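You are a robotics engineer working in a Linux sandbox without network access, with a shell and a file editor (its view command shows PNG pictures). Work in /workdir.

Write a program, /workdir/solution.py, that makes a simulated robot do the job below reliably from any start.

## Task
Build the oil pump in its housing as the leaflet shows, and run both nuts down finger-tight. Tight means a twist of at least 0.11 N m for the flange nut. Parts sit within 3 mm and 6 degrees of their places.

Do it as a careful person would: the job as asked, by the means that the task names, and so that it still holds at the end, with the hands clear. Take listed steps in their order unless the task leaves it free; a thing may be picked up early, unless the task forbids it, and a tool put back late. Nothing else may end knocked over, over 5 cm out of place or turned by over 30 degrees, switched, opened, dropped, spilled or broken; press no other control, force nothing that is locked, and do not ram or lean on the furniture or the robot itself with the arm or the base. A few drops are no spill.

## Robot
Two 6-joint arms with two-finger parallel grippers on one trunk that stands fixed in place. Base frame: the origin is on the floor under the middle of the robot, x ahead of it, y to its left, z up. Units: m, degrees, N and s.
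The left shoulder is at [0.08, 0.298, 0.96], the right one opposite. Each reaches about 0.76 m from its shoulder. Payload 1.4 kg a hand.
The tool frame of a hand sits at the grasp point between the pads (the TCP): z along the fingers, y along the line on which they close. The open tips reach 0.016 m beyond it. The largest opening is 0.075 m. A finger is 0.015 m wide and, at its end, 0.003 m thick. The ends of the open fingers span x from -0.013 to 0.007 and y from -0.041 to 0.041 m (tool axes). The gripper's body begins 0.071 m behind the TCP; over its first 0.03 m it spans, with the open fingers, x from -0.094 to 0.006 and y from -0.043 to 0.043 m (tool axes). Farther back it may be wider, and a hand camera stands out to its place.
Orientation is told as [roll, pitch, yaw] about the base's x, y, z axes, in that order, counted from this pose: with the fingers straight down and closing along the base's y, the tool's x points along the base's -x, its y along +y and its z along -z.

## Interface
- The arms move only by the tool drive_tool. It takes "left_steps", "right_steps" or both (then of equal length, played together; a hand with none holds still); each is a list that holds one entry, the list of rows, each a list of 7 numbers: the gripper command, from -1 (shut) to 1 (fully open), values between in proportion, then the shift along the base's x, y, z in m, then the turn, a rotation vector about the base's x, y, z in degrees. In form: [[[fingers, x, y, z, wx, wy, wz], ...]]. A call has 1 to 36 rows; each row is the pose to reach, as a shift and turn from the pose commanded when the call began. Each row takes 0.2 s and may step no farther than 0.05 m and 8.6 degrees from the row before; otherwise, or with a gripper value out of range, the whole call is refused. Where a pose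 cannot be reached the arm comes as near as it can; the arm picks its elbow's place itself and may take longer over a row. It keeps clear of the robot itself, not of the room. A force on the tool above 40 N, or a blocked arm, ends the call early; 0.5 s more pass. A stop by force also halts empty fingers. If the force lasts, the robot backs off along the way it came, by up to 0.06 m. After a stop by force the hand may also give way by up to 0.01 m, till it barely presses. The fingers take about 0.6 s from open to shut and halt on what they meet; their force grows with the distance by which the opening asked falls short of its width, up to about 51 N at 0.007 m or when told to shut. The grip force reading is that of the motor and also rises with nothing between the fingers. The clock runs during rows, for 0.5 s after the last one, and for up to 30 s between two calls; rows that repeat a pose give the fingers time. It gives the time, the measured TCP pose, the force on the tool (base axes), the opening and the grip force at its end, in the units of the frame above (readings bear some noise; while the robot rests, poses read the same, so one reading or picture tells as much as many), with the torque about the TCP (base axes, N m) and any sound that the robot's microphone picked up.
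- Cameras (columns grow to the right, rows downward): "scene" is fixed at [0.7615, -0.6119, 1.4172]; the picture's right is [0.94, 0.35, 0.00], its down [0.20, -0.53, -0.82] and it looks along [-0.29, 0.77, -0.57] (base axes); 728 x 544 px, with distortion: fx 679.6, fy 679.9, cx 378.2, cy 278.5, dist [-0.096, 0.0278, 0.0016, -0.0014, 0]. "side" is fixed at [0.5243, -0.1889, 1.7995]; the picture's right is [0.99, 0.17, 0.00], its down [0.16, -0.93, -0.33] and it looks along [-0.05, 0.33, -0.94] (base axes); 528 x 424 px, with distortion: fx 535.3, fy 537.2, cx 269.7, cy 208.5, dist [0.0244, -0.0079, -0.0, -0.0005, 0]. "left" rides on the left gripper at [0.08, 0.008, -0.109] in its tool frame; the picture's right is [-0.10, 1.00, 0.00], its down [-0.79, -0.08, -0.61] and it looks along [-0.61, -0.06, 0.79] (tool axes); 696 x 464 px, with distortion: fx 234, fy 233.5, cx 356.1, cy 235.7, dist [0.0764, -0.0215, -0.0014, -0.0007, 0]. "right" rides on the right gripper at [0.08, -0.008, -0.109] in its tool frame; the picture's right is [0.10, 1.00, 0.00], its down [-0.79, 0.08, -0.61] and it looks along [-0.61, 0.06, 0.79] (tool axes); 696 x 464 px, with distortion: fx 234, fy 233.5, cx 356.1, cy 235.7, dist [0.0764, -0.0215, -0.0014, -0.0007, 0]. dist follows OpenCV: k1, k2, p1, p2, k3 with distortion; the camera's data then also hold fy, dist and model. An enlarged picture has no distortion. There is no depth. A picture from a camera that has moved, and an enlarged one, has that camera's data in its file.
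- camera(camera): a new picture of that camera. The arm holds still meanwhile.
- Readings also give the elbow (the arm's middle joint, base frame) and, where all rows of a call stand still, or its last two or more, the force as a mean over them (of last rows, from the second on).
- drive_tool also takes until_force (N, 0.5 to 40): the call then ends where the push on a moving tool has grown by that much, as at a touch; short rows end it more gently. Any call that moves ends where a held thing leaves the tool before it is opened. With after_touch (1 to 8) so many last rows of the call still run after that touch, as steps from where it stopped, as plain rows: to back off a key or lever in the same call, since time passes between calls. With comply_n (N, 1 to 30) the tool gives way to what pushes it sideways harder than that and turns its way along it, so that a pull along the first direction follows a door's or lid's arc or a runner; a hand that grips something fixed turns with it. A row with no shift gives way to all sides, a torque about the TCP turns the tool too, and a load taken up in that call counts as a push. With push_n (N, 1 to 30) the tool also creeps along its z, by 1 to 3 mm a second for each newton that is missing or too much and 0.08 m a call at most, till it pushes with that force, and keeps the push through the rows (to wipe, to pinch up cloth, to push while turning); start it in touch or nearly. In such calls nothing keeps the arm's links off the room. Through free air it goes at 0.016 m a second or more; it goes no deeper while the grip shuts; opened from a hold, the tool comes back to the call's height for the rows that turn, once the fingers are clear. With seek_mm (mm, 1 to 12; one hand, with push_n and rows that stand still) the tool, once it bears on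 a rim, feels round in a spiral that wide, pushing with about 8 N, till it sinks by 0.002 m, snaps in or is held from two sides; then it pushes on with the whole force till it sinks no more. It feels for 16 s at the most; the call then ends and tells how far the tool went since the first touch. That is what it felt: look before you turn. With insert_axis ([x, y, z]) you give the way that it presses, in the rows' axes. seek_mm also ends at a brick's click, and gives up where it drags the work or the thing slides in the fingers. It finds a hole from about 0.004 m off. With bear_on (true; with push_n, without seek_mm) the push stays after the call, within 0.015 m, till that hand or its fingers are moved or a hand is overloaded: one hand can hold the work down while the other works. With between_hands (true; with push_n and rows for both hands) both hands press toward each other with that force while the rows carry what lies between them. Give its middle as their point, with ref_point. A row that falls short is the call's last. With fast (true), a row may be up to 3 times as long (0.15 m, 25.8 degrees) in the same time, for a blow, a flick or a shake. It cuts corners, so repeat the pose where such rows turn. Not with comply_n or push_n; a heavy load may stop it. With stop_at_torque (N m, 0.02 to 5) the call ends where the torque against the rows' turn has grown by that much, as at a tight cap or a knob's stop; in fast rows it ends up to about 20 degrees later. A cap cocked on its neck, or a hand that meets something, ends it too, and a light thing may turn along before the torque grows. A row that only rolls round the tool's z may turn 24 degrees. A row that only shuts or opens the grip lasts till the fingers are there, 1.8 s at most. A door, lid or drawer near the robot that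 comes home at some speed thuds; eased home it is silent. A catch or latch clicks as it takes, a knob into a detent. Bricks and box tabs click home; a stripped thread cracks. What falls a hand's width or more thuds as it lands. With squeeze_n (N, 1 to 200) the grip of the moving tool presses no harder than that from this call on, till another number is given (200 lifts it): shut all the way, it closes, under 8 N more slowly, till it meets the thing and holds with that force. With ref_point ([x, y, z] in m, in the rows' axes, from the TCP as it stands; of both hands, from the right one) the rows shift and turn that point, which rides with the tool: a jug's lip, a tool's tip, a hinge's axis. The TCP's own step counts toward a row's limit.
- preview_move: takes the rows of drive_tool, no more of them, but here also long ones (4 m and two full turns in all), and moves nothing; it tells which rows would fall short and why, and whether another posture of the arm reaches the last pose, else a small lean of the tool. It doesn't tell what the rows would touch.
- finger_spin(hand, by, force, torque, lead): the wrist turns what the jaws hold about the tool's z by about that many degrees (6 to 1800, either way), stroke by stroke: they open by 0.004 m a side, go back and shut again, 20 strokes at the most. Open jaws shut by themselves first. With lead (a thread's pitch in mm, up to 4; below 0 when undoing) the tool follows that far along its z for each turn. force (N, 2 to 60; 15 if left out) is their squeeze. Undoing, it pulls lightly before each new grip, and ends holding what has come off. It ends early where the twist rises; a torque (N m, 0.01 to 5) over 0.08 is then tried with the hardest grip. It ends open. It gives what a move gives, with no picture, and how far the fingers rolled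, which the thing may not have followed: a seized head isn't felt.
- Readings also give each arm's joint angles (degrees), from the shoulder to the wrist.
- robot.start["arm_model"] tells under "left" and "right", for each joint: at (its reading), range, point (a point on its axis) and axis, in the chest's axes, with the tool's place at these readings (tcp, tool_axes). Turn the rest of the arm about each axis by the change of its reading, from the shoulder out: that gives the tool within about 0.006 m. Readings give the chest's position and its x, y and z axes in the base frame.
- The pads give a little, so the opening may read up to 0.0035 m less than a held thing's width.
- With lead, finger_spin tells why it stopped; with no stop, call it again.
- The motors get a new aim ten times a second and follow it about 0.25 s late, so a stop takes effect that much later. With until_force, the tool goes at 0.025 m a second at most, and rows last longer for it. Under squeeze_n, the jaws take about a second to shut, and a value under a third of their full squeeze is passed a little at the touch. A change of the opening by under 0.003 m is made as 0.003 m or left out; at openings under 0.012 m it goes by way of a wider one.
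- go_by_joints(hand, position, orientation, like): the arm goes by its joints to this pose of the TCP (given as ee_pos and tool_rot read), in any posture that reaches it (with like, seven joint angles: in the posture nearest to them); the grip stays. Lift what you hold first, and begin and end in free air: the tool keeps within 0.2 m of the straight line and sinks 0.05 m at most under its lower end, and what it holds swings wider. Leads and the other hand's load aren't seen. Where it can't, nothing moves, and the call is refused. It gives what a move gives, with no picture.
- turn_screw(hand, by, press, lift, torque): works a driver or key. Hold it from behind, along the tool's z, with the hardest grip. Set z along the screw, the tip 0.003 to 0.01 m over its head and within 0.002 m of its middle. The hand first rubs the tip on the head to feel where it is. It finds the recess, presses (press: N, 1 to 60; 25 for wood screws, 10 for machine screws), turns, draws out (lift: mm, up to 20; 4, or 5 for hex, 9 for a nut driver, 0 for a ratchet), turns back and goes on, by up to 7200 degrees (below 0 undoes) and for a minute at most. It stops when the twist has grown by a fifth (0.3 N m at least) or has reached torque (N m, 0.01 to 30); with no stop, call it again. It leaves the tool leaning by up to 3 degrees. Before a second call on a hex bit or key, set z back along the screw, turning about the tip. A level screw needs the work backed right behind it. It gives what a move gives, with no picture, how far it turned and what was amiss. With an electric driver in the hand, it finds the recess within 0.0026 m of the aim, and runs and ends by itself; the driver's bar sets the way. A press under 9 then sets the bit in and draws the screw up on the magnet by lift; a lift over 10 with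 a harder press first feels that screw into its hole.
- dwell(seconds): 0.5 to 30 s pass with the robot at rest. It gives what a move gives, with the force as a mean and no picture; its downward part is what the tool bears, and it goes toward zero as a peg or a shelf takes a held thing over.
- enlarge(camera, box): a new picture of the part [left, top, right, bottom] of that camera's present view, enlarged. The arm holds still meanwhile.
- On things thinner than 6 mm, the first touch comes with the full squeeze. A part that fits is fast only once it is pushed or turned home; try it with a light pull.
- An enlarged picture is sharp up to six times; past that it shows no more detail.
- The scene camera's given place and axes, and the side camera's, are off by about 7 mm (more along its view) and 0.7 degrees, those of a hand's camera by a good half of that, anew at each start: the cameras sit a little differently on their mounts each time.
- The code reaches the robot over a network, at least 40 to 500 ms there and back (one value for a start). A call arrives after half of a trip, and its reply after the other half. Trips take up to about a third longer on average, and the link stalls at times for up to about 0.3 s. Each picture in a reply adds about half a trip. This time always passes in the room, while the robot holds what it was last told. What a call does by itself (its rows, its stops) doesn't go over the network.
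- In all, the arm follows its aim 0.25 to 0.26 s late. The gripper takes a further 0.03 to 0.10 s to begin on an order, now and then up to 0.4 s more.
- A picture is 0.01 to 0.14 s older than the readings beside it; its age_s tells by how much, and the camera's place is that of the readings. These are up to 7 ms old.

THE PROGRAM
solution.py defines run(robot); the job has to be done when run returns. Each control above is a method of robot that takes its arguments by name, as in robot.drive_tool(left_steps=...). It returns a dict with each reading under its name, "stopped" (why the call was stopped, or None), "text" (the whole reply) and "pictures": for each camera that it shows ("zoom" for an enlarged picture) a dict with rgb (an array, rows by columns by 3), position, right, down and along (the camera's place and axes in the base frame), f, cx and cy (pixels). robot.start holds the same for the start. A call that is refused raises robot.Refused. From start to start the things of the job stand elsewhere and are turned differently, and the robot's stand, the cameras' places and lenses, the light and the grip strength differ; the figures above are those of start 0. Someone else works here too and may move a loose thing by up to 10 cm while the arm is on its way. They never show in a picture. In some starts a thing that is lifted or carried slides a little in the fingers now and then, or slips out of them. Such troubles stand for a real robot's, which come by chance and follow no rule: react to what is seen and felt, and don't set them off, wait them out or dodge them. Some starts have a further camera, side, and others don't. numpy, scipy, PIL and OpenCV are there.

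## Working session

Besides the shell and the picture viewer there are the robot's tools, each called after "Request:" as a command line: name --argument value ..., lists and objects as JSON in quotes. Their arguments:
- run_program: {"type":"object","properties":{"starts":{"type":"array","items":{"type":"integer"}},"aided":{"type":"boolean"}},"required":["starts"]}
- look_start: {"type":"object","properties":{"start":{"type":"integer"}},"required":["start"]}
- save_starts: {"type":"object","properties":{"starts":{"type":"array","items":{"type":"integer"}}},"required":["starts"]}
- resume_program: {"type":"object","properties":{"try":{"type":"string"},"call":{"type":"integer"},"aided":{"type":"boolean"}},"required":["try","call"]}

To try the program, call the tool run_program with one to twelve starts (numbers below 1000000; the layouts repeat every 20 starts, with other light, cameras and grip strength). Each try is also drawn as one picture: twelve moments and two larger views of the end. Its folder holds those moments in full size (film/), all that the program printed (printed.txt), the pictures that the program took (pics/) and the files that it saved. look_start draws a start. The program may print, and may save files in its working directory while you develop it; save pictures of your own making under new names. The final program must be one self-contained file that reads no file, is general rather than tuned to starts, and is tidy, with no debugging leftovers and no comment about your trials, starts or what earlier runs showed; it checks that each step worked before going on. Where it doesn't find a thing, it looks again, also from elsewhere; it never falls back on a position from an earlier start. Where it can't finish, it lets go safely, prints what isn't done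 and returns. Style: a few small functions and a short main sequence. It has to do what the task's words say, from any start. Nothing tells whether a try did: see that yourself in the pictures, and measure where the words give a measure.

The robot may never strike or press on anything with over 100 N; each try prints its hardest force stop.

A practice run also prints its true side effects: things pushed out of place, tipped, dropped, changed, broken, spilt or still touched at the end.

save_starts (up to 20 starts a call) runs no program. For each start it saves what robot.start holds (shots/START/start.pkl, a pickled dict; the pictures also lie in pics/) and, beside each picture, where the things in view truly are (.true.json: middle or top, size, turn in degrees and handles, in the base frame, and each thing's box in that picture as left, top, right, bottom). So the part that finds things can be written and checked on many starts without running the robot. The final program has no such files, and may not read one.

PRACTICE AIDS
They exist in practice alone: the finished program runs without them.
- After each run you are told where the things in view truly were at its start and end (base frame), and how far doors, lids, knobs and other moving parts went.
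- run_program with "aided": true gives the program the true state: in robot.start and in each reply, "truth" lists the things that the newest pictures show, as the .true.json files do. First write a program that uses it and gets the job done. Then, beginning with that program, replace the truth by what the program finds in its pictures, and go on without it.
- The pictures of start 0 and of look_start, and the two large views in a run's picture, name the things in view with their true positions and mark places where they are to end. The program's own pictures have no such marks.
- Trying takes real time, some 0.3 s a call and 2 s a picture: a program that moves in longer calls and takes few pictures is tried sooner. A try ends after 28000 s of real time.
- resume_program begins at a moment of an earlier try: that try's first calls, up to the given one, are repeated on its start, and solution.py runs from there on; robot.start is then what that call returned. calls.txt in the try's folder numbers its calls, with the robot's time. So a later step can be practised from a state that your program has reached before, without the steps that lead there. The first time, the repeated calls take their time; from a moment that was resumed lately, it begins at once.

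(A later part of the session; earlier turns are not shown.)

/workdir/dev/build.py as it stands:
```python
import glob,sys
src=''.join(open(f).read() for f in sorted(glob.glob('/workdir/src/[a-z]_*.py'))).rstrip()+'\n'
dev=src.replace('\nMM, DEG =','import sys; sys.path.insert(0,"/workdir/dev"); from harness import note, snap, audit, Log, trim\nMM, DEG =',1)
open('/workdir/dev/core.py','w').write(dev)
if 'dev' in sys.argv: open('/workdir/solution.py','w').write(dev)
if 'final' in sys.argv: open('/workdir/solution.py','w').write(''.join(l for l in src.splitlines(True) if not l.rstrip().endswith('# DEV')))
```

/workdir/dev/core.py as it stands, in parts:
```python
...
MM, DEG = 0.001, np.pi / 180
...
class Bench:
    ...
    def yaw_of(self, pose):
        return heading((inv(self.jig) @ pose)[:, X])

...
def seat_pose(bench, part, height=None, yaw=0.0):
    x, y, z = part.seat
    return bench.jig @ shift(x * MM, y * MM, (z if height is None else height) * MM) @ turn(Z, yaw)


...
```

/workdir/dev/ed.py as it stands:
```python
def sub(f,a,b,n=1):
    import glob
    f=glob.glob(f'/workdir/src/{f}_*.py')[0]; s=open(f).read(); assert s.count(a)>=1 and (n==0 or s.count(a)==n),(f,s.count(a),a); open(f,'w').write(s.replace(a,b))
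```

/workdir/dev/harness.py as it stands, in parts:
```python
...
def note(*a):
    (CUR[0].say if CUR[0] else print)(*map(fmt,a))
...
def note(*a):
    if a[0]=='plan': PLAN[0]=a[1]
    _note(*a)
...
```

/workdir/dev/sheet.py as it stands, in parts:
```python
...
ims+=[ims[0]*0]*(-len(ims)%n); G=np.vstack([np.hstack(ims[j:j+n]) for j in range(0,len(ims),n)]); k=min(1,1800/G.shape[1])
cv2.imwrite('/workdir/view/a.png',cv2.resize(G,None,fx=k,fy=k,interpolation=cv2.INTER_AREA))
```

Request:
run_program --starts '[700,702,704,705,707,708,710,712,714,715,718,719]'

```text
start 700: the program ran to its end; ended at 1579 s after 809 calls; force stops 0; side effects: none; picture: runs/034_start700/film.png
truly, at the start (base frame, m): outer rotor middle [0.551, 0.341, 0.75], turned 132.0 degrees; inner rotor middle [0.457, 0.005, 0.774], turned -114.0 degrees; relief plunger middle [0.368, 0.198, 0.75], turned 29.0 degrees; relief spring middle [0.385, 0.444, 0.751], turned -139.0 degrees; pump cover middle [0.679, 0.012, 0.752], turned 45.0 degrees; flange nut middle [0.62, 0.153, 0.745], turned -19.0 degrees; flange nut middle [0.529, 0.1, 0.745], turned -14.0 degrees
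truly, at the end (base frame, m): inner rotor middle [0.533, 0.203, 0.79], turned -45.0 degrees; pump cover middle [0.529, 0.205, 0.796], turned -45.0 degrees; flange nut middle [0.485, 0.226, 0.796], turned 1.0 degrees; flange nut middle [0.576, 0.184, 0.796], turned -51.0 degrees
The pump is built and both nuts are tight.

start 702: the program ran to its end; ended at 1537 s after 762 calls; force stops 0; side effects: none; picture: runs/034_start702/film.png
truly, at the start (base frame, m): outer rotor middle [0.466, 0.297, 0.75], turned -8.0 degrees; inner rotor middle [0.667, -0.155, 0.774], turned -99.0 degrees; relief plunger middle [0.349, 0.234, 0.75], turned -141.0 degrees; relief spring middle [0.422, 0.015, 0.751], turned -177.0 degrees; pump cover middle [0.486, -0.189, 0.752], turned -45.0 degrees; flange nut middle [0.432, -0.092, 0.745], turned -58.0 degrees; flange nut middle [0.672, -0.068, 0.745], turned -92.0 degrees; panel cover middle [0.49, -0.47, 0.768], turned -90.0 degrees; fan relay middle [0.63, -0.444, 0.764], turned -90.0 degrees; fan relay middle [0.63, -0.392, 0.764], turned -90.0 degrees; pump relay middle [0.63, -0.496, 0.764], turned -90.0 degrees; horn relay middle [0.63, -0.548, 0.764], turned -90.0 degrees
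truly, at the end (base frame, m): inner rotor middle [0.52, -0.034, 0.79], turned -91.0 degrees; pump cover middle [0.52, -0.03, 0.796], turned -90.0 degrees; flange nut middle [0.537, -0.077, 0.796], turned -77.0 degrees; flange nut middle [0.503, 0.017, 0.796], turned -98.0 degrees; panel cover middle [0.49, -0.47, 0.768], turned -90.0 degrees; pump relay middle [0.63, -0.496, 0.764], turned -90.0 degrees; fan relay middle [0.63, -0.444, 0.764], turned -90.0 degrees; horn relay middle [0.63, -0.548, 0.764], turned -90.0 degrees; fan relay middle [0.63, -0.392, 0.764], turned -90.0 degrees
Setback: something has been moved
The pump is built and both nuts are tight.

start 704: the program ran to its end; ended at 1481 s after 747 calls; force stops 0; side effects: none; picture: runs/034_start704/film.png
truly, at the start (base frame, m): outer rotor middle [0.57, 0.186, 0.75], turned -2.0 degrees; inner rotor middle [0.531, -0.208, 0.782], turned 28.0 degrees; relief plunger middle [0.517, 0.078, 0.75], turned 1.0 degrees; relief spring middle [0.661, 0.057, 0.751], turned 6.0 degrees; pump cover middle [0.439, -0.014, 0.752], turned -31.0 degrees; flange nut middle [0.569, -0.339, 0.745], turned 43.0 degrees; flange nut middle [0.618, -0.21, 0.745], turned -73.0 degrees; panel cover middle [0.49, -0.57, 0.768], turned -90.0 degrees; fan relay middle [0.63, -0.492, 0.764], turned -90.0 degrees; fan relay middle [0.63, -0.544, 0.764], turned -90.0 degrees; pump relay middle [0.63, -0.596, 0.764], turned -90.0 degrees
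truly, at the end (base frame, m): inner rotor middle [0.52, -0.133, 0.79], turned 0.0 degrees; pump cover middle [0.519, -0.13, 0.796], turned -90.0 degrees; flange nut middle [0.537, -0.177, 0.796], turned 16.0 degrees; flange nut middle [0.503, -0.083, 0.796], turned -78.0 degrees; panel cover middle [0.49, -0.57, 0.768], turned -90.0 degrees; fan relay middle [0.63, -0.492, 0.764], turned -90.0 degrees; fan relay middle [0.63, -0.544, 0.764], turned -90.0 degrees; pump relay middle [0.63, -0.596, 0.764], turned -90.0 degrees; horn relay middle [0.63, -0.648, 0.764], turned -90.0 degrees
Setback: something has been moved
The pump is built and both nuts are tight.

start 705: the program ran to its end; ended at 1471 s after 772 calls; force stops 0; side effects: none; picture: runs/034_start705/film.png
truly, at the start (base frame, m): outer rotor middle [0.326, -0.222, 0.75], turned -73.0 degrees; inner rotor middle [0.508, -0.147, 0.774], turned 68.0 degrees; relief plunger middle [0.32, 0.2, 0.75], turned 140.0 degrees; relief spring middle [0.337, 0.16, 0.751], turned -63.0 degrees; pump cover middle [0.595, -0.183, 0.752], turned -96.0 degrees; flange nut middle [0.476, -0.224, 0.745], turned -100.0 degrees; flange nut middle [0.427, -0.206, 0.745], turned -17.0 degrees; panel cover middle [0.49, -0.47, 0.768], turned -90.0 degrees; fan relay middle [0.63, -0.392, 0.764], turned -90.0 degrees; fan relay middle [0.63, -0.444, 0.764], turned -90.0 degrees
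truly, at the end (base frame, m): inner rotor middle [0.52, -0.034, 0.79], turned 93.0 degrees; pump cover middle [0.519, -0.03, 0.796], turned -90.0 degrees; flange nut middle [0.503, 0.017, 0.796], turned -61.0 degrees; flange nut middle [0.537, -0.077, 0.796], turned -14.0 degrees; panel cover middle [0.49, -0.47, 0.768], turned -90.0 degrees; pump relay middle [0.63, -0.496, 0.764], turned -90.0 degrees; fan relay middle [0.63, -0.444, 0.764], turned -90.0 degrees; horn relay middle [0.63, -0.548, 0.764], turned -90.0 degrees; fan relay middle [0.63, -0.392, 0.764], turned -90.0 degrees
The pump is built and both nuts are tight.

start 707: the program ran to its end; ended at 1625 s after 742 calls; force stops 0; side effects: none; picture: runs/034_start707/film.png
truly, at the start (base frame, m): outer rotor middle [0.465, 0.148, 0.75], turned 137.0 degrees; inner rotor middle [0.411, 0.329, 0.774], turned -112.0 degrees; relief plunger middle [0.406, 0.261, 0.75], turned 122.0 degrees; relief spring middle [0.567, 0.286, 0.751], turned 136.0 degrees; pump cover middle [0.471, -0.137, 0.752], turned -109.0 degrees; flange nut middle [0.623, -0.198, 0.745], turned -93.0 degrees; flange nut middle [0.578, -0.194, 0.745], turned 106.0 degrees; panel cover middle [0.49, -0.42, 0.768], turned -90.0 degrees; pump relay middle [0.63, -0.446, 0.764], turned -90.0 degrees; horn relay middle [0.63, -0.498, 0.764], turned -90.0 degrees; fan relay middle [0.63, -0.394, 0.764], turned -90.0 degrees; fan relay middle [0.63, -0.342, 0.764], turned -90.0 degrees
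truly, at the end (base frame, m): inner rotor middle [0.52, 0.016, 0.79], turned 180.0 degrees; pump cover middle [0.519, 0.02, 0.796], turned -90.0 degrees; flange nut middle [0.503, 0.067, 0.796], turned -71.0 degrees; flange nut middle [0.537, -0.027, 0.796], turned 118.0 degrees; panel cover middle [0.49, -0.42, 0.768], turned -90.0 degrees; horn relay middle [0.63, -0.498, 0.764], turned -90.0 degrees; pump relay middle [0.63, -0.446, 0.764], turned -90.0 degrees; fan relay middle [0.63, -0.394, 0.764], turned -90.0 degrees
The pump is built and both nuts are tight.

start 708: the program ran to its end; ended at 1752 s after 921 calls; force stops 0; side effects: none; picture: runs/034_start708/film.png
truly, at the start (base frame, m): outer rotor middle [0.358, 0.14, 0.75], turned -106.0 degrees; inner rotor middle [0.669, -0.093, 0.774], turned -99.0 degrees; relief plunger middle [0.502, 0.146, 0.75], turned 104.0 degrees; relief spring middle [0.602, 0.022, 0.751], turned -113.0 degrees; pump cover middle [0.348, 0.024, 0.752], turned -50.0 degrees; flange nut middle [0.642, -0.157, 0.745], turned 82.0 degrees; flange nut middle [0.453, -0.034, 0.745], turned -123.0 degrees; panel cover middle [0.49, -0.47, 0.768], turned -90.0 degrees; fan relay middle [0.63, -0.444, 0.764], turned -90.0 degrees; fan relay middle [0.63, -0.392, 0.764], turned -90.0 degrees; pump relay middle [0.63, -0.496, 0.764], turned -90.0 degrees; horn relay middle [0.63, -0.548, 0.764], turned -90.0 degrees
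truly, at the end (base frame, m): inner rotor middle [0.52, -0.034, 0.79], turned -94.0 degrees; pump cover middle [0.519, -0.031, 0.796], turned -90.0 degrees; flange nut middle [0.537, -0.077, 0.796], turned 104.0 degrees; flange nut middle [0.503, 0.017, 0.796], turned -172.0 degrees; panel cover middle [0.49, -0.47, 0.768], turned -90.0 degrees; pump relay middle [0.63, -0.496, 0.764], turned -90.0 degrees; fan relay middle [0.63, -0.444, 0.764], turned -90.0 degrees; horn relay middle [0.63, -0.548, 0.764], turned -90.0 degrees; fan relay middle [0.63, -0.392, 0.764], turned -90.0 degrees
The pump is built and both nuts are tight.

start 710: the program ran to its end; ended at 1101 s after 840 calls; force stops 0; side effects: none; picture: runs/034_start710/film.png
truly, at the start (base frame, m): outer rotor middle [0.425, 0.131, 0.75], turned 42.0 degrees; inner rotor middle [0.349, -0.191, 0.774], turned -150.0 degrees; relief plunger middle [0.432, -0.232, 0.75], turned 155.0 degrees; relief spring middle [0.555, 0.11, 0.751], turned -142.0 degrees; pump cover middle [0.618, -0.259, 0.752], turned 84.0 degrees; flange nut middle [0.485, 0.031, 0.745], turned -112.0 degrees; flange nut middle [0.385, -0.298, 0.745], turned 1.0 degrees; panel cover middle [0.49, -0.57, 0.768], turned -90.0 degrees
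truly, at the end (base frame, m): outer rotor middle [0.52, -0.13, 0.774], turned -24.0 degrees; inner rotor middle [0.517, -0.124, 0.803], turned 172.0 degrees; relief plunger middle [0.432, -0.232, 0.75], turned 155.0 degrees; relief spring middle [0.555, 0.11, 0.751], turned -142.0 degrees; pump cover middle [0.618, -0.259, 0.752], turned 84.0 degrees; flange nut middle [0.485, 0.031, 0.745], turned -112.0 degrees; flange nut middle [0.385, -0.298, 0.745], turned 1.0 degrees; panel cover middle [0.49, -0.57, 0.768], turned -90.0 degrees; fan relay middle [0.63, -0.492, 0.764], turned -90.0 degrees; fan relay middle [0.63, -0.544, 0.764], turned -90.0 degrees; pump relay middle [0.63, -0.596, 0.764], turned -90.0 degrees; horn relay middle [0.63, -0.648, 0.764], turned -90.0 degrees
Setback: stopped in row 8 (right hand): the held thing left the tool; the commanded pose is now the measured one
Setback: the inner rotor is not to be seen
Setback: the inner rotor is not to be seen
Setback: the inner rotor is not to be seen
Setback: the inner rotor is not to be seen
Setback: the inner rotor is not to be seen
Setback: the inner rotor is not to be seen
Setback: the inner rotor is not to be seen
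Setback: the inner rotor is not to be seen
Not done: fit the inner rotor, fit the plunger, fit the spring, fit the cover, fit the first nut, fit the second nut, tighten the first nut, tighten the second nut.

start 712: the program ran to its end; ended at 1845 s after 920 calls; force stops 0; side effects: none; picture: runs/034_start712/film.png
truly, at the start (base frame, m): outer rotor middle [0.395, 0.156, 0.75], turned -50.0 degrees; inner rotor middle [0.288, 0.146, 0.774], turned 50.0 degrees; relief plunger middle [0.52, 0.31, 0.75], turned -32.0 degrees; relief spring middle [0.633, 0.197, 0.751], turned -94.0 degrees; pump cover middle [0.616, 0.005, 0.752], turned -84.0 degrees; flange nut middle [0.372, 0.085, 0.745], turned 59.0 degrees; flange nut middle [0.435, -0.007, 0.745], turned -46.0 degrees; panel cover middle [0.49, -0.37, 0.768], turned -90.0 degrees; pump relay middle [0.63, -0.396, 0.764], turned -90.0 degrees; horn relay middle [0.63, -0.448, 0.764], turned -90.0 degrees; fan relay middle [0.63, -0.344, 0.764], turned -90.0 degrees; fan relay middle [0.63, -0.292, 0.764], turned -90.0 degrees
truly, at the end (base frame, m): inner rotor middle [0.52, 0.066, 0.79], turned 87.0 degrees; pump cover middle [0.52, 0.07, 0.796], turned -90.0 degrees; flange nut middle [0.503, 0.117, 0.796], turned 54.0 degrees; flange nut middle [0.537, 0.023, 0.796], turned -74.0 degrees; panel cover middle [0.49, -0.37, 0.768], turned -90.0 degrees; horn relay middle [0.63, -0.448, 0.764], turned -90.0 degrees; pump relay middle [0.63, -0.396, 0.764], turned -90.0 degrees; fan relay middle [0.63, -0.344, 0.764], turned -90.0 degrees
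Setback: something has been moved
The pump is built and both nuts are tight.

start 714: the program ran to its end; ended at 1650 s after 897 calls; force stops 0; side effects: none; picture: runs/034_start714/film.png
truly, at the start (base frame, m): outer rotor middle [0.642, -0.073, 0.75], turned -111.0 degrees; inner rotor middle [0.474, 0.153, 0.753], turned -89.0 degrees; relief plunger middle [0.564, 0.196, 0.75], turned -156.0 degrees; relief spring middle [0.671, 0.027, 0.751], turned 116.0 degrees; pump cover middle [0.416, 0.043, 0.752], turned 76.0 degrees; flange nut middle [0.526, -0.233, 0.745], turned 8.0 degrees; flange nut middle [0.405, -0.3, 0.745], turned -98.0 degrees; panel cover middle [0.49, -0.47, 0.768], turned -90.0 degrees
truly, at the end (base frame, m): inner rotor middle [0.52, -0.034, 0.79], turned 0.0 degrees; pump cover middle [0.519, -0.03, 0.796], turned -90.0 degrees; flange nut middle [0.537, -0.077, 0.796], turned 45.0 degrees; flange nut middle [0.503, 0.017, 0.796], turned -65.0 degrees; panel cover middle [0.49, -0.47, 0.768], turned -90.0 degrees; pump relay middle [0.63, -0.496, 0.764], turned -90.0 degrees; horn relay middle [0.63, -0.548, 0.764], turned -90.0 degrees; fan relay middle [0.63, -0.444, 0.764], turned -90.0 degrees; fan relay middle [0.63, -0.392, 0.764], turned -90.0 degrees
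The pump is built and both nuts are tight.

start 715: the program ran to its end; ended at 1636 s after 738 calls; force stops 0; side effects: none; picture: runs/034_start715/film.png
truly, at the start (base frame, m): outer rotor middle [0.479, 0.214, 0.75], turned 144.0 degrees; inner rotor middle [0.467, -0.198, 0.774], turned 2.0 degrees; relief plunger middle [0.446, -0.15, 0.75], turned 145.0 degrees; relief spring middle [0.441, 0.063, 0.751], turned -171.0 degrees; pump cover middle [0.635, -0.137, 0.752], turned 155.0 degrees; flange nut middle [0.609, -0.263, 0.745], turned -156.0 degrees; flange nut middle [0.423, -0.099, 0.745], turned 116.0 degrees; panel cover middle [0.49, -0.47, 0.768], turned -90.0 degrees; fan relay middle [0.63, -0.392, 0.764], turned -90.0 degrees; fan relay middle [0.63, -0.444, 0.764], turned -90.0 degrees
truly, at the end (base frame, m): inner rotor middle [0.52, -0.034, 0.79], turned -1.0 degrees; pump cover middle [0.52, -0.03, 0.796], turned -91.0 degrees; flange nut middle [0.503, 0.017, 0.796], turned -121.0 degrees; flange nut middle [0.537, -0.077, 0.796], turned 104.0 degrees; panel cover middle [0.49, -0.47, 0.768], turned -90.0 degrees; pump relay middle [0.63, -0.496, 0.764], turned -90.0 degrees; fan relay middle [0.63, -0.444, 0.764], turned -90.0 degrees; horn relay middle [0.63, -0.548, 0.764], turned -90.0 degrees; fan relay middle [0.63, -0.392, 0.764], turned -90.0 degrees
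Setback: something has been moved
The pump is built and both nuts are tight.

start 718: the program ran to its end; ended at 1540 s after 787 calls; force stops 0; side effects: none; picture: runs/034_start718/film.png
truly, at the start (base frame, m): outer rotor middle [0.628, 0.018, 0.75], turned 119.0 degrees; inner rotor middle [0.387, 0.196, 0.774], turned -36.0 degrees; relief plunger middle [0.449, 0.116, 0.75], turned -53.0 degrees; relief spring middle [0.455, -0.005, 0.751], turned 22.0 degrees; pump cover middle [0.46, -0.186, 0.752], turned 106.0 degrees; flange nut middle [0.443, 0.065, 0.745], turned 76.0 degrees; flange nut middle [0.406, 0.096, 0.745], turned 159.0 degrees; panel cover middle [0.49, -0.47, 0.768], turned -90.0 degrees
truly, at the end (base frame, m): inner rotor middle [0.52, -0.033, 0.79], turned -90.0 degrees; pump cover middle [0.521, -0.03, 0.796], turned -90.0 degrees; flange nut middle [0.537, -0.077, 0.796], turned 103.0 degrees; flange nut middle [0.503, 0.017, 0.796], turned 163.0 degrees; panel cover middle [0.49, -0.47, 0.768], turned -90.0 degrees; pump relay middle [0.63, -0.496, 0.764], turned -90.0 degrees; fan relay middle [0.63, -0.444, 0.764], turned -90.0 degrees; horn relay middle [0.63, -0.548, 0.764], turned -90.0 degrees; fan relay middle [0.63, -0.392, 0.764], turned -90.0 degrees
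The pump is built and both nuts are tight.

start 719: the program ran to its end; ended at 1611 s after 773 calls; force stops 0; side effects: none; picture: runs/034_start719/film.png
truly, at the start (base frame, m): outer rotor middle [0.517, -0.06, 0.75], turned -69.0 degrees; inner rotor middle [0.44, 0.229, 0.774], turned -163.0 degrees; relief plunger middle [0.639, 0.235, 0.75], turned -161.0 degrees; relief spring middle [0.506, 0.259, 0.751], turned 17.0 degrees; pump cover middle [0.417, -0.171, 0.752], turned 0.0 degrees; flange nut middle [0.437, 0.076, 0.745], turned 40.0 degrees; flange nut middle [0.465, 0.169, 0.745], turned -9.0 degrees; panel cover middle [0.49, -0.37, 0.768], turned -90.0 degrees; fan relay middle [0.63, -0.292, 0.764], turned -90.0 degrees
truly, at the end (base frame, m): inner rotor middle [0.52, 0.067, 0.79], turned 176.0 degrees; pump cover middle [0.52, 0.071, 0.796], turned -90.0 degrees; flange nut middle [0.503, 0.117, 0.796], turned 38.0 degrees; flange nut middle [0.537, 0.023, 0.796], turned 14.0 degrees; panel cover middle [0.49, -0.37, 0.768], turned -90.0 degrees; horn relay middle [0.63, -0.448, 0.764], turned -90.0 degrees; pump relay middle [0.63, -0.396, 0.764], turned -90.0 degrees; fan relay middle [0.63, -0.344, 0.764], turned -90.0 degrees; fan relay middle [0.63, -0.292, 0.764], turned -90.0 degrees
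The pump is built and both nuts are tight.
```

View /workdir/runs/034_start710/film.png

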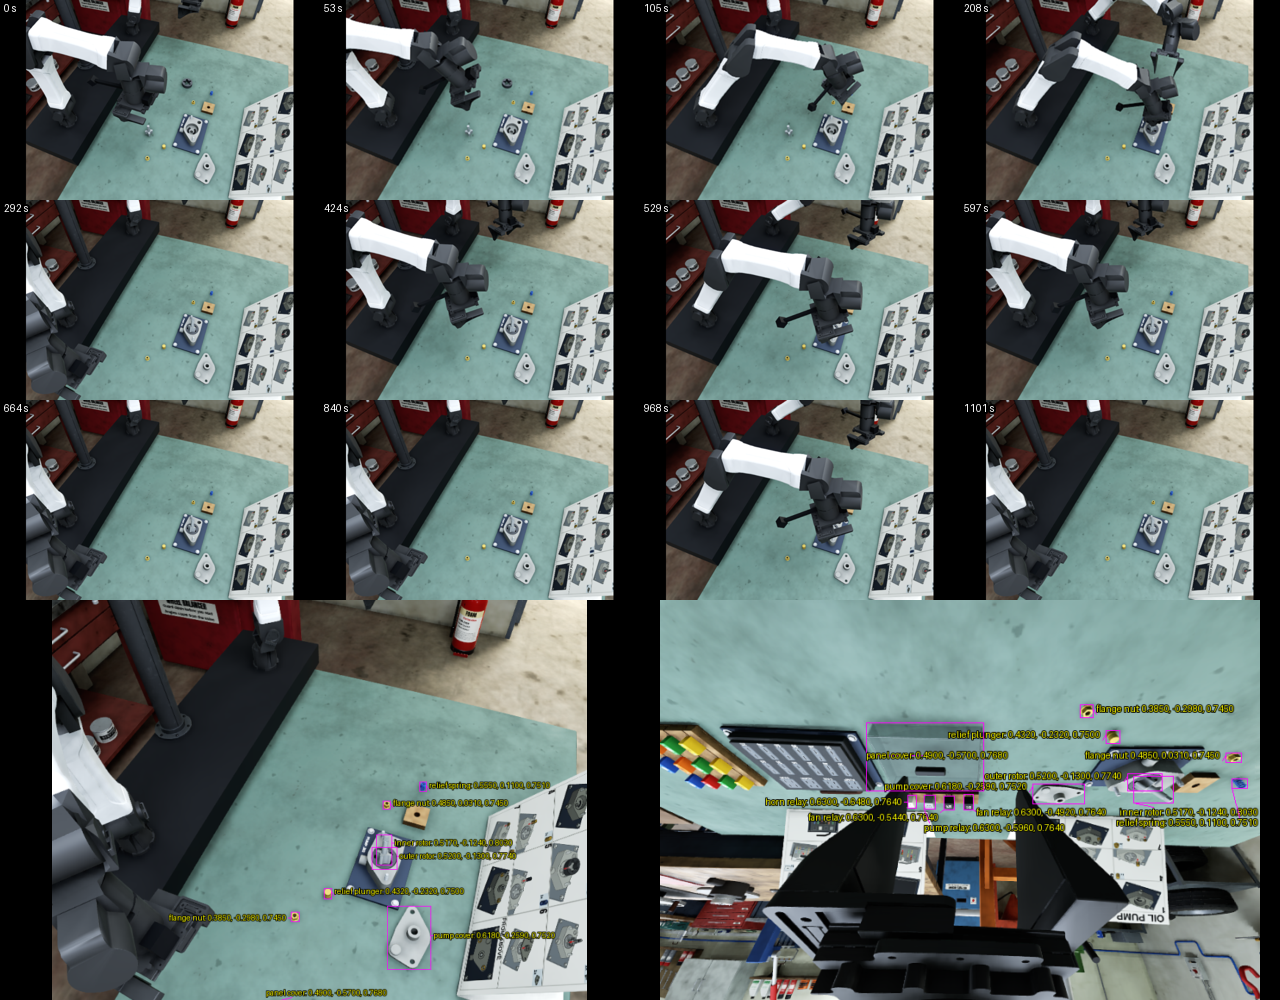

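```bash
cd /workdir; ls runs/034_start710; ls runs/034_start710/pics | grep png | sort -n | tr '\n' ' ' | cut -c1-2500; echo; sed -n 95,150p runs/034_start710/calls.txt | tr '\n' ';'
```

```text
calls.txt
film
film.png
pics
printed.txt
solution.py
000_left.png 000_right.png 000_scene.png 000_side.png 001_side.png 002_zoom.png 014_zoom.png 015_left.png 018_left.png 021_left.png 023_left.png 026_left.png 033_zoom.png 034_right.png 036_right.png 039_right.png 041_right.png 044_right.png 048_zoom.png 049_zoom.png 050_left.png 051_right.png 052_side.png 053_scene.png 054_zoom.png 055_zoom.png 056_zoom.png 057_zoom.png 058_zoom.png 060_zoom.png 061_zoom.png 062_zoom.png 063_zoom.png 065_zoom.png 066_zoom.png 067_zoom.png 068_zoom.png 069_zoom.png 070_zoom.png 072_zoom.png 077_right.png 078_side.png 079_scene.png 080_zoom.png 083_zoom.png 093_zoom.png 094_zoom.png 107_zoom.png 108_zoom.png 110_zoom.png 111_zoom.png 114_zoom.png 115_zoom.png 122_zoom.png 123_zoom.png 127_left.png 128_right.png 129_side.png 130_scene.png 133_right.png 134_side.png 135_scene.png 136_zoom.png 139_zoom.png 145_zoom.png 146_zoom.png 147_zoom.png 148_zoom.png 161_zoom.png 162_zoom.png 176_zoom.png 177_zoom.png 180_left.png 181_right.png 182_side.png 183_scene.png 186_right.png 187_side.png 188_scene.png 189_zoom.png 193_zoom.png 207_left.png 208_right.png 209_side.png 210_scene.png 211_zoom.png 212_zoom.png 213_zoom.png 214_zoom.png 215_zoom.png 216_zoom.png 217_zoom.png 218_zoom.png 219_zoom.png 220_zoom.png 221_zoom.png 222_zoom.png 223_zoom.png 224_zoom.png 225_zoom.png 227_zoom.png 228_zoom.png 229_zoom.png 230_zoom.png 231_zoom.png 236_left.png 237_right.png 238_side.png 239_scene.png 240_zoom.png 241_zoom.png 242_zoom.png 243_zoom.png 244_zoom.png 245_zoom.png 246_zoom.png 247_zoom.png 248_zoom.png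 249_zoom.png 250_zoom.png 251_zoom.png 252_zoom.png 253_zoom.png 254_zoom.png 255_zoom.png 256_zoom.png 258_zoom.png 259_zoom.png 262_left.png 263_right.png 264_side.png 265_scene.png 266_zoom.png 267_zoom.png 268_zoom.png 269_zoom.png 270_zoom.png 271_zoom.png 272_zoom.png 273_zoom.png 274_zoom.png 275_zoom.png 276_zoom.png 277_zoom.png 278_zoom.png 279_zoom.png 280_zoom.png 281_zoom.png 282_zoom.png 284_zoom.png 285_zoom.png 286_zoom.png 291_left.png 292_right.png 293_side.png 294_scene.png 295_zoom.png 296_zoom.png 297_zoom.png 298_zoom.png 299_zoom.png 300_zoom.png 301_zoom.png 302_zoom.png 303_zoom.png 304_zoom.png 305_zoom.png 306_zoom.png 307_zoom.png 308_zoom.png 309_zoom.png 310_zoom.png 311_zoom.png 312_zoom.png 313_zoom.png 315_zoom.png 320_left.png 321_right.png 322_side.png 323_scene.png 324_zoom.png 325_zoom.png 326_zoom.png 327_zoom.png 328_zoom.png 329_zoom.png 330_zoom.png 331_zoom.png 332_zoom.png 333_zoom.png 3

95 153.8 s enlarge;96 156.4 s drive_tool;97 157.9 s drive_tool;98 159.1 s drive_tool;99 162.5 s drive_tool;100 166.2 s drive_tool;101 166.3 s enlarge;102 166.5 s enlarge;103 172.1 s drive_tool;104 173.3 s drive_tool;105 173.5 s camera;106 173.6 s camera;107 173.8 s camera;108 174.0 s camera;109 176.3 s go_by_joints;110 181.0 s drive_tool;111 181.1 s camera;112 181.4 s camera;113 181.6 s camera;114 182.3 s enlarge;115 184.0 s drive_tool;116 187.5 s drive_tool;117 187.6 s enlarge;118 189.1 s drive_tool;119 191.1 s drive_tool;120 196.6 s drive_tool;121 202.3 s drive_tool;122 202.4 s enlarge;123 202.6 s enlarge;124 203.5 s enlarge;125 203.7 s enlarge;126 206.2 s drive_tool;127 207.9 s drive_tool;128 209.5 s drive_tool;129 211.0 s drive_tool;130 212.4 s drive_tool;131 213.9 s drive_tool;132 215.3 s drive_tool;133 216.7 s drive_tool;134 218.2 s drive_tool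;135 219.6 s drive_tool;136 219.7 s enlarge;137 219.9 s enlarge;138 222.3 s drive_tool;139 224.2 s drive_tool;140 226.0 s drive_tool;141 227.6 s drive_tool;142 229.4 s drive_tool;143 230.8 s drive_tool;144 232.1 s drive_tool;145 235.5 s drive_tool;146 241.2 s drive_tool;147 242.4 s drive_tool;148 245.4 s drive_tool;149 245.6 s enlarge;150 245.7 s enlarge;
```

```bash
cd /workdir; python - <<'E'
import cv2,numpy as np
S='runs/034_start710/pics/'
def im(n):
    a=cv2.imread(S+f'{n}_zoom.png'); a=a[::-1,::-1] if a.shape[1]==696 else a
    a=cv2.resize(a,(560,374)); cv2.putText(a,str(n),(5,25),0,0.8,(0,0,255),2); return a
cv2.imwrite('view/a.png',np.vstack([np.hstack([im(n) for n in r]) for r in ((122,161,162),(176,177,189),(193,211,212))]))
E
sed -n 148,172p runs/034_start710/calls.txt | tr '\n' ';'
```

```text
148 245.4 s drive_tool;149 245.6 s enlarge;150 245.7 s enlarge;151 251.4 s drive_tool;152 252.6 s drive_tool;153 252.8 s camera;154 253.0 s camera;155 253.2 s camera;156 253.3 s camera;157 256.0 s go_by_joints;158 261.2 s drive_tool;159 261.4 s camera;160 261.6 s camera;161 261.7 s camera;162 262.5 s enlarge;163 264.2 s drive_tool;164 265.7 s drive_tool;165 269.1 s drive_tool;166 269.2 s enlarge;167 270.9 s drive_tool;168 272.4 s drive_tool;169 273.8 s drive_tool;170 275.1 s drive_tool;171 277.1 s drive_tool;172 279.7 s drive_tool;
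```

View /workdir/view/a.png

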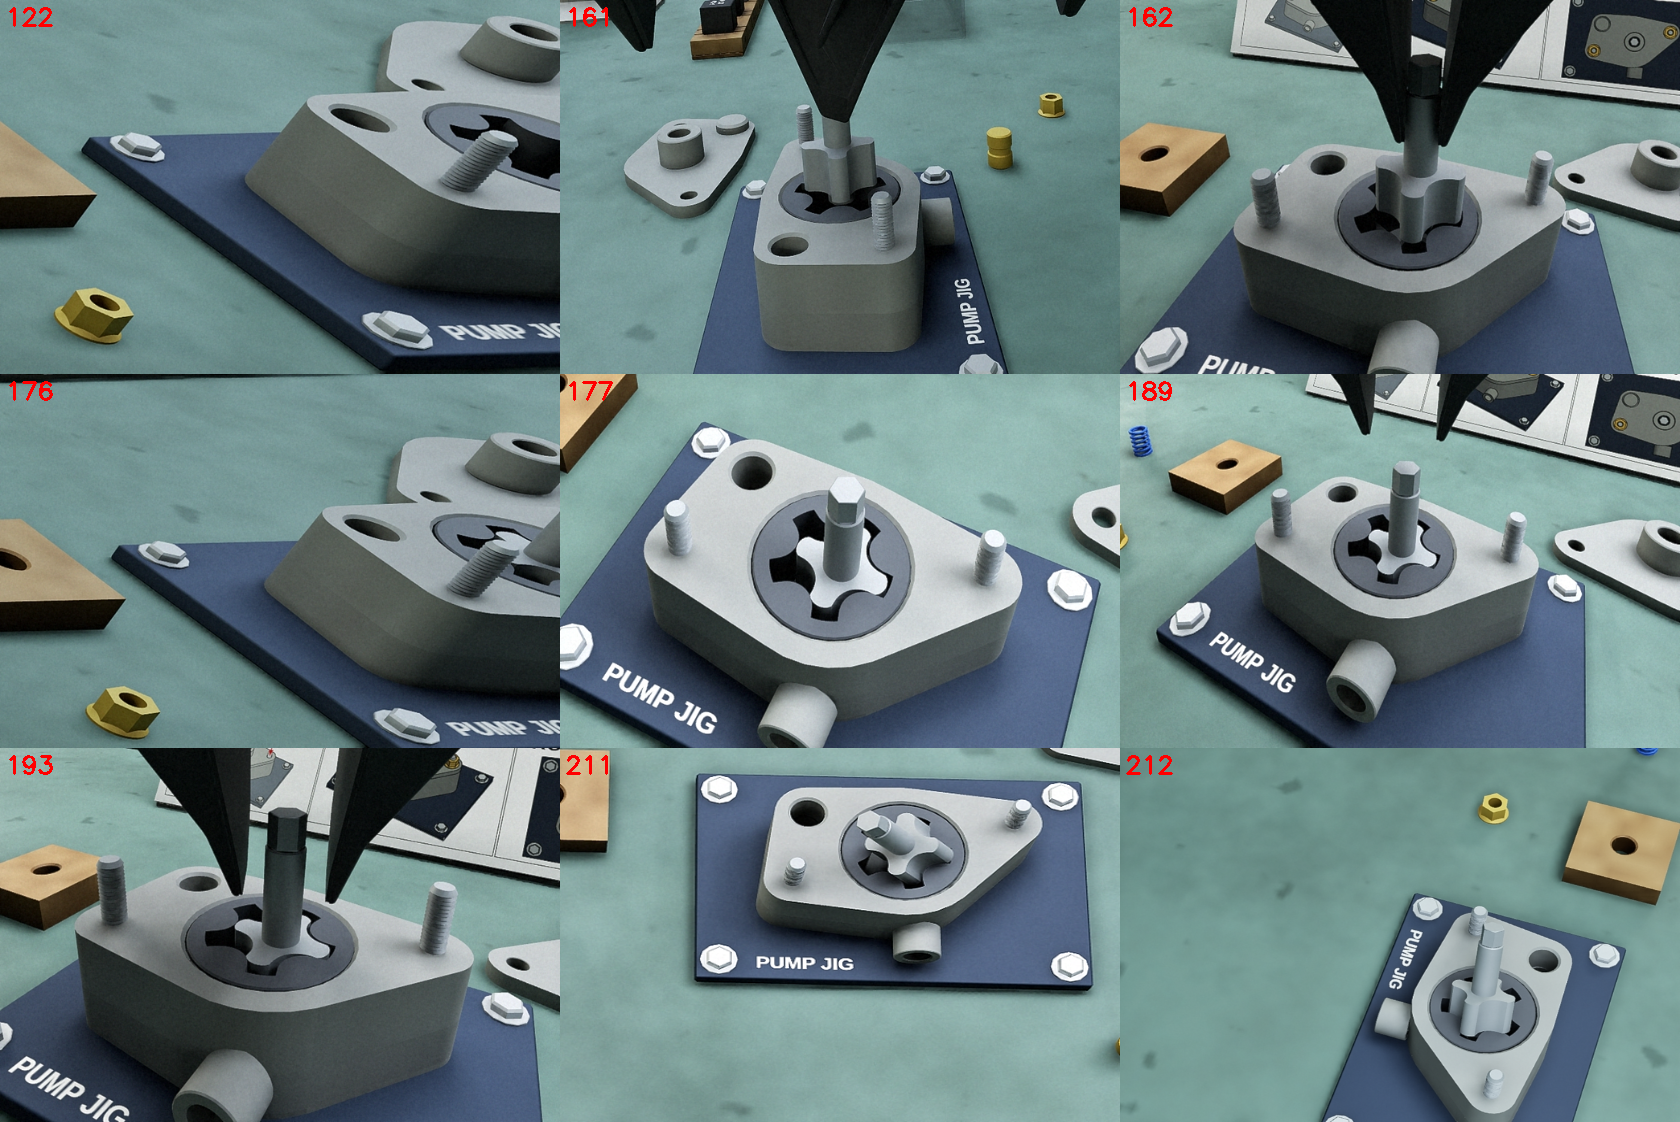

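```bash
cd /workdir; a=$(grep -n "plan inner rotor" runs/033_start9/log.txt | tail -1 | cut -d: -f1); b=$(grep -n "DONE fit the inner" runs/033_start9/log.txt | cut -d: -f1); sed -n "$a,${b}p" runs/033_start9/log.txt | grep -vE "vote|lag|bearing" | cut -c1-140; cd dev; echo '{"steps":5}' > mode.json; cat > /tmp/e.py <<'E'
from ed import sub
sub('i','''    part.pose = seat_pose(bench, part, yaw=bench.yaw_of(arm.carried))
''','''    note('release yaw', bench.yaw_of(arm.carried) / DEG, bench.yaw_of(goal) / DEG)  # DEV
    part.pose = seat_pose(bench, part, yaw=bench.yaw_of(arm.carried))
''')
sub('i','''    askew = part.body''','''    note('seated', part.name, miss, bench.yaw_of(part.pose) / DEG)  # DEV
    askew = part.body''')
E
PYTHONPATH=.:$PYTHONPATH python /tmp/e.py; python build.py dev
```

```text
[125 232] plan inner rotor 0.5611 right 294 24 True [ 0.54 -0.13  0.76]
[127 240] travel right 0.84 [-3.88  0.74 -2.11 -0.28  0.5   0.1 ]
[130 240] refit inner rotor [0.84] [-0.29 -0.36  0.91  0.23 -0.22 -1.37]
[137 253] refit inner rotor [0.83] [-0.3   1.61 -0.58 -0.06 -0.11  0.24]
[143 263] at grip [ 0.2  -0.03  0.07  0.18 -0.4   0.03]
[144 265] shut 0.0111 [ 0.16 -0.04  0.07  0.18 -0.4   0.03]
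[146 273] travel right 0.865 [-0.93  1.52 -0.02  0.2  -0.13  0.14]
[147 278] travel left 0.84 [ 0.85 -1.49  1.97 -0.23 -0.26  0.08]
[149 278] refit inner rotor [0.89 0.8 ] [ 0.25  0.02  0.4   0.34 -1.32 -4.52]
[151 278] mesh 0.2639
[166 305] refit inner rotor [0.91 0.81] [-0.07  0.03 -0.01  0.05  0.04  0.22]
[166 305] hover [ 1.3  -0.94 -1.9   0.   -0.42 -0.4 ]
[175 317] refit inner rotor [0.91 0.82] [-0.02 -0.01 -0.03 -0.16 -0.01 -0.18]
[175 317] hover [-0.23 -0.15 -1.96  0.31 -0.11  0.15]
[176 320] down 0.016 0 [  0.78   1.02 -14.83   0.05  -0.14   0.16] [-3.9, -0.6, -1.5]
[177 322] down 0.012 0 [  1.12   0.7  -12.37   0.04  -0.01   0.01] [-3.2, -0.3, -1.6]
[178 324] down 0.008 0 [-0.45  0.07 -9.75 -0.03  0.18 -0.  ] [1.9, -1.3, -0.6]
[179 326] down 0.004 0 [ 0.55 -0.06 -3.15 -0.1   0.09 -0.05] [-6.5, -3.1, -2.2]
[180 328] down 0.0 0 [-0.37 -0.39 -3.01 -0.1   0.07 -0.04] [-2.1, -0.9, 1.8]
[184 340] travel left 0.84 [-0.03 -1.27 -1.73 -0.31  0.05 -0.22]
[186 345] travel right 0.84 [ 0.03 -0.54 -2.6  -0.2   0.36  0.04]
[188 345] refit inner rotor [0.91 0.81] [ 0.08 -0.23 -0.14 -0.04 -0.1   3.47]
[188 345] DONE fit the inner rotor
```

Request:
run_program --starts '[710,708,719,705]'

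```text
start 710: the program ran to its end; ended at 317 s after 190 calls; force stops 0; side effects: none; picture: runs/035_start710/film.png
truly, at the start (base frame, m): outer rotor middle [0.425, 0.131, 0.75], turned 42.0 degrees; inner rotor middle [0.349, -0.191, 0.774], turned -150.0 degrees; relief plunger middle [0.432, -0.232, 0.75], turned 155.0 degrees; relief spring middle [0.555, 0.11, 0.751], turned -142.0 degrees; pump cover middle [0.618, -0.259, 0.752], turned 84.0 degrees; flange nut middle [0.485, 0.031, 0.745], turned -112.0 degrees; flange nut middle [0.385, -0.298, 0.745], turned 1.0 degrees; panel cover middle [0.49, -0.57, 0.768], turned -90.0 degrees
truly, at the end (base frame, m): outer rotor middle [0.52, -0.13, 0.774], turned -22.0 degrees; inner rotor middle [0.52, -0.133, 0.79], turned 180.0 degrees; relief plunger middle [0.432, -0.232, 0.75], turned 155.0 degrees; relief spring middle [0.555, 0.11, 0.751], turned -142.0 degrees; pump cover middle [0.618, -0.259, 0.752], turned 84.0 degrees; flange nut middle [0.485, 0.031, 0.745], turned -112.0 degrees; flange nut middle [0.385, -0.298, 0.745], turned 1.0 degrees; panel cover middle [0.49, -0.57, 0.768], turned -90.0 degrees; fan relay middle [0.63, -0.492, 0.764], turned -90.0 degrees; fan relay middle [0.63, -0.544, 0.764], turned -90.0 degrees; pump relay middle [0.63, -0.596, 0.764], turned -90.0 degrees; horn relay middle [0.63, -0.648, 0.764], turned -90.0 degrees
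Setback: something has been moved
The pump is built and both nuts are tight.

start 708: the program ran to its end; ended at 389 s after 239 calls; force stops 0; side effects: none; picture: runs/035_start708/film.png
truly, at the start (base frame, m): outer rotor middle [0.358, 0.14, 0.75], turned -106.0 degrees; inner rotor middle [0.669, -0.093, 0.774], turned -99.0 degrees; relief plunger middle [0.502, 0.146, 0.75], turned 104.0 degrees; relief spring middle [0.602, 0.022, 0.751], turned -113.0 degrees; pump cover middle [0.348, 0.024, 0.752], turned -50.0 degrees; flange nut middle [0.642, -0.157, 0.745], turned 82.0 degrees; flange nut middle [0.453, -0.034, 0.745], turned -123.0 degrees; panel cover middle [0.49, -0.47, 0.768], turned -90.0 degrees; fan relay middle [0.63, -0.444, 0.764], turned -90.0 degrees; fan relay middle [0.63, -0.392, 0.764], turned -90.0 degrees; pump relay middle [0.63, -0.496, 0.764], turned -90.0 degrees; horn relay middle [0.63, -0.548, 0.764], turned -90.0 degrees
truly, at the end (base frame, m): outer rotor middle [0.52, -0.03, 0.774], turned -163.0 degrees; inner rotor middle [0.52, -0.034, 0.79], turned -90.0 degrees; relief plunger middle [0.502, 0.146, 0.75], turned 104.0 degrees; relief spring middle [0.602, 0.022, 0.751], turned -113.0 degrees; pump cover middle [0.348, 0.024, 0.752], turned -50.0 degrees; flange nut middle [0.642, -0.157, 0.745], turned 82.0 degrees; flange nut middle [0.453, -0.034, 0.745], turned -123.0 degrees; panel cover middle [0.49, -0.47, 0.768], turned -90.0 degrees; pump relay middle [0.63, -0.496, 0.764], turned -90.0 degrees; horn relay middle [0.63, -0.548, 0.764], turned -90.0 degrees; fan relay middle [0.63, -0.444, 0.764], turned -90.0 degrees; fan relay middle [0.63, -0.392, 0.764], turned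 -90.0 degrees
The pump is built and both nuts are tight.

start 719: the program ran to its end; ended at 275 s after 150 calls; force stops 0; side effects: none; picture: runs/035_start719/film.png
truly, at the start (base frame, m): outer rotor middle [0.517, -0.06, 0.75], turned -69.0 degrees; inner rotor middle [0.44, 0.229, 0.774], turned -163.0 degrees; relief plunger middle [0.639, 0.235, 0.75], turned -161.0 degrees; relief spring middle [0.506, 0.259, 0.751], turned 17.0 degrees; pump cover middle [0.417, -0.171, 0.752], turned 0.0 degrees; flange nut middle [0.437, 0.076, 0.745], turned 40.0 degrees; flange nut middle [0.465, 0.169, 0.745], turned -9.0 degrees; panel cover middle [0.49, -0.37, 0.768], turned -90.0 degrees; fan relay middle [0.63, -0.292, 0.764], turned -90.0 degrees
truly, at the end (base frame, m): outer rotor middle [0.52, 0.07, 0.774], turned -18.0 degrees; inner rotor middle [0.52, 0.066, 0.79], turned -178.0 degrees; relief plunger middle [0.639, 0.235, 0.75], turned -161.0 degrees; relief spring middle [0.506, 0.259, 0.751], turned 17.0 degrees; pump cover middle [0.417, -0.171, 0.752], turned 0.0 degrees; flange nut middle [0.437, 0.076, 0.745], turned 40.0 degrees; flange nut middle [0.465, 0.169, 0.745], turned -9.0 degrees; panel cover middle [0.49, -0.37, 0.768], turned -90.0 degrees; horn relay middle [0.63, -0.448, 0.764], turned -90.0 degrees; pump relay middle [0.63, -0.396, 0.764], turned -90.0 degrees; fan relay middle [0.63, -0.344, 0.764], turned -90.0 degrees
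The pump is built and both nuts are tight.

start 705: the program ran to its end; ended at 306 s after 182 calls; force stops 0; side effects: none; picture: runs/035_start705/film.png
truly, at the start (base frame, m): outer rotor middle [0.326, -0.222, 0.75], turned -73.0 degrees; inner rotor middle [0.508, -0.147, 0.774], turned 68.0 degrees; relief plunger middle [0.32, 0.2, 0.75], turned 140.0 degrees; relief spring middle [0.337, 0.16, 0.751], turned -63.0 degrees; pump cover middle [0.595, -0.183, 0.752], turned -96.0 degrees; flange nut middle [0.476, -0.224, 0.745], turned -100.0 degrees; flange nut middle [0.427, -0.206, 0.745], turned -17.0 degrees; panel cover middle [0.49, -0.47, 0.768], turned -90.0 degrees; fan relay middle [0.63, -0.392, 0.764], turned -90.0 degrees; fan relay middle [0.63, -0.444, 0.764], turned -90.0 degrees
truly, at the end (base frame, m): outer rotor middle [0.52, -0.03, 0.774], turned -88.0 degrees; inner rotor middle [0.52, -0.034, 0.79], turned 90.0 degrees; relief plunger middle [0.32, 0.2, 0.75], turned 140.0 degrees; relief spring middle [0.337, 0.16, 0.751], turned -63.0 degrees; pump cover middle [0.571, -0.268, 0.752], turned -97.0 degrees; flange nut middle [0.476, -0.224, 0.745], turned -100.0 degrees; flange nut middle [0.427, -0.206, 0.745], turned -17.0 degrees; panel cover middle [0.49, -0.47, 0.768], turned -90.0 degrees; pump relay middle [0.63, -0.496, 0.764], turned -90.0 degrees; fan relay middle [0.63, -0.444, 0.764], turned -90.0 degrees; horn relay middle [0.63, -0.548, 0.764], turned -90.0 degrees; fan relay middle [0.63, -0.392, 0.764], turned -90.0 degrees
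Setback: stopped in row 6 (right hand): the held thing left the tool; the commanded pose is now the measured one
The pump is built and both nuts are tight.
```

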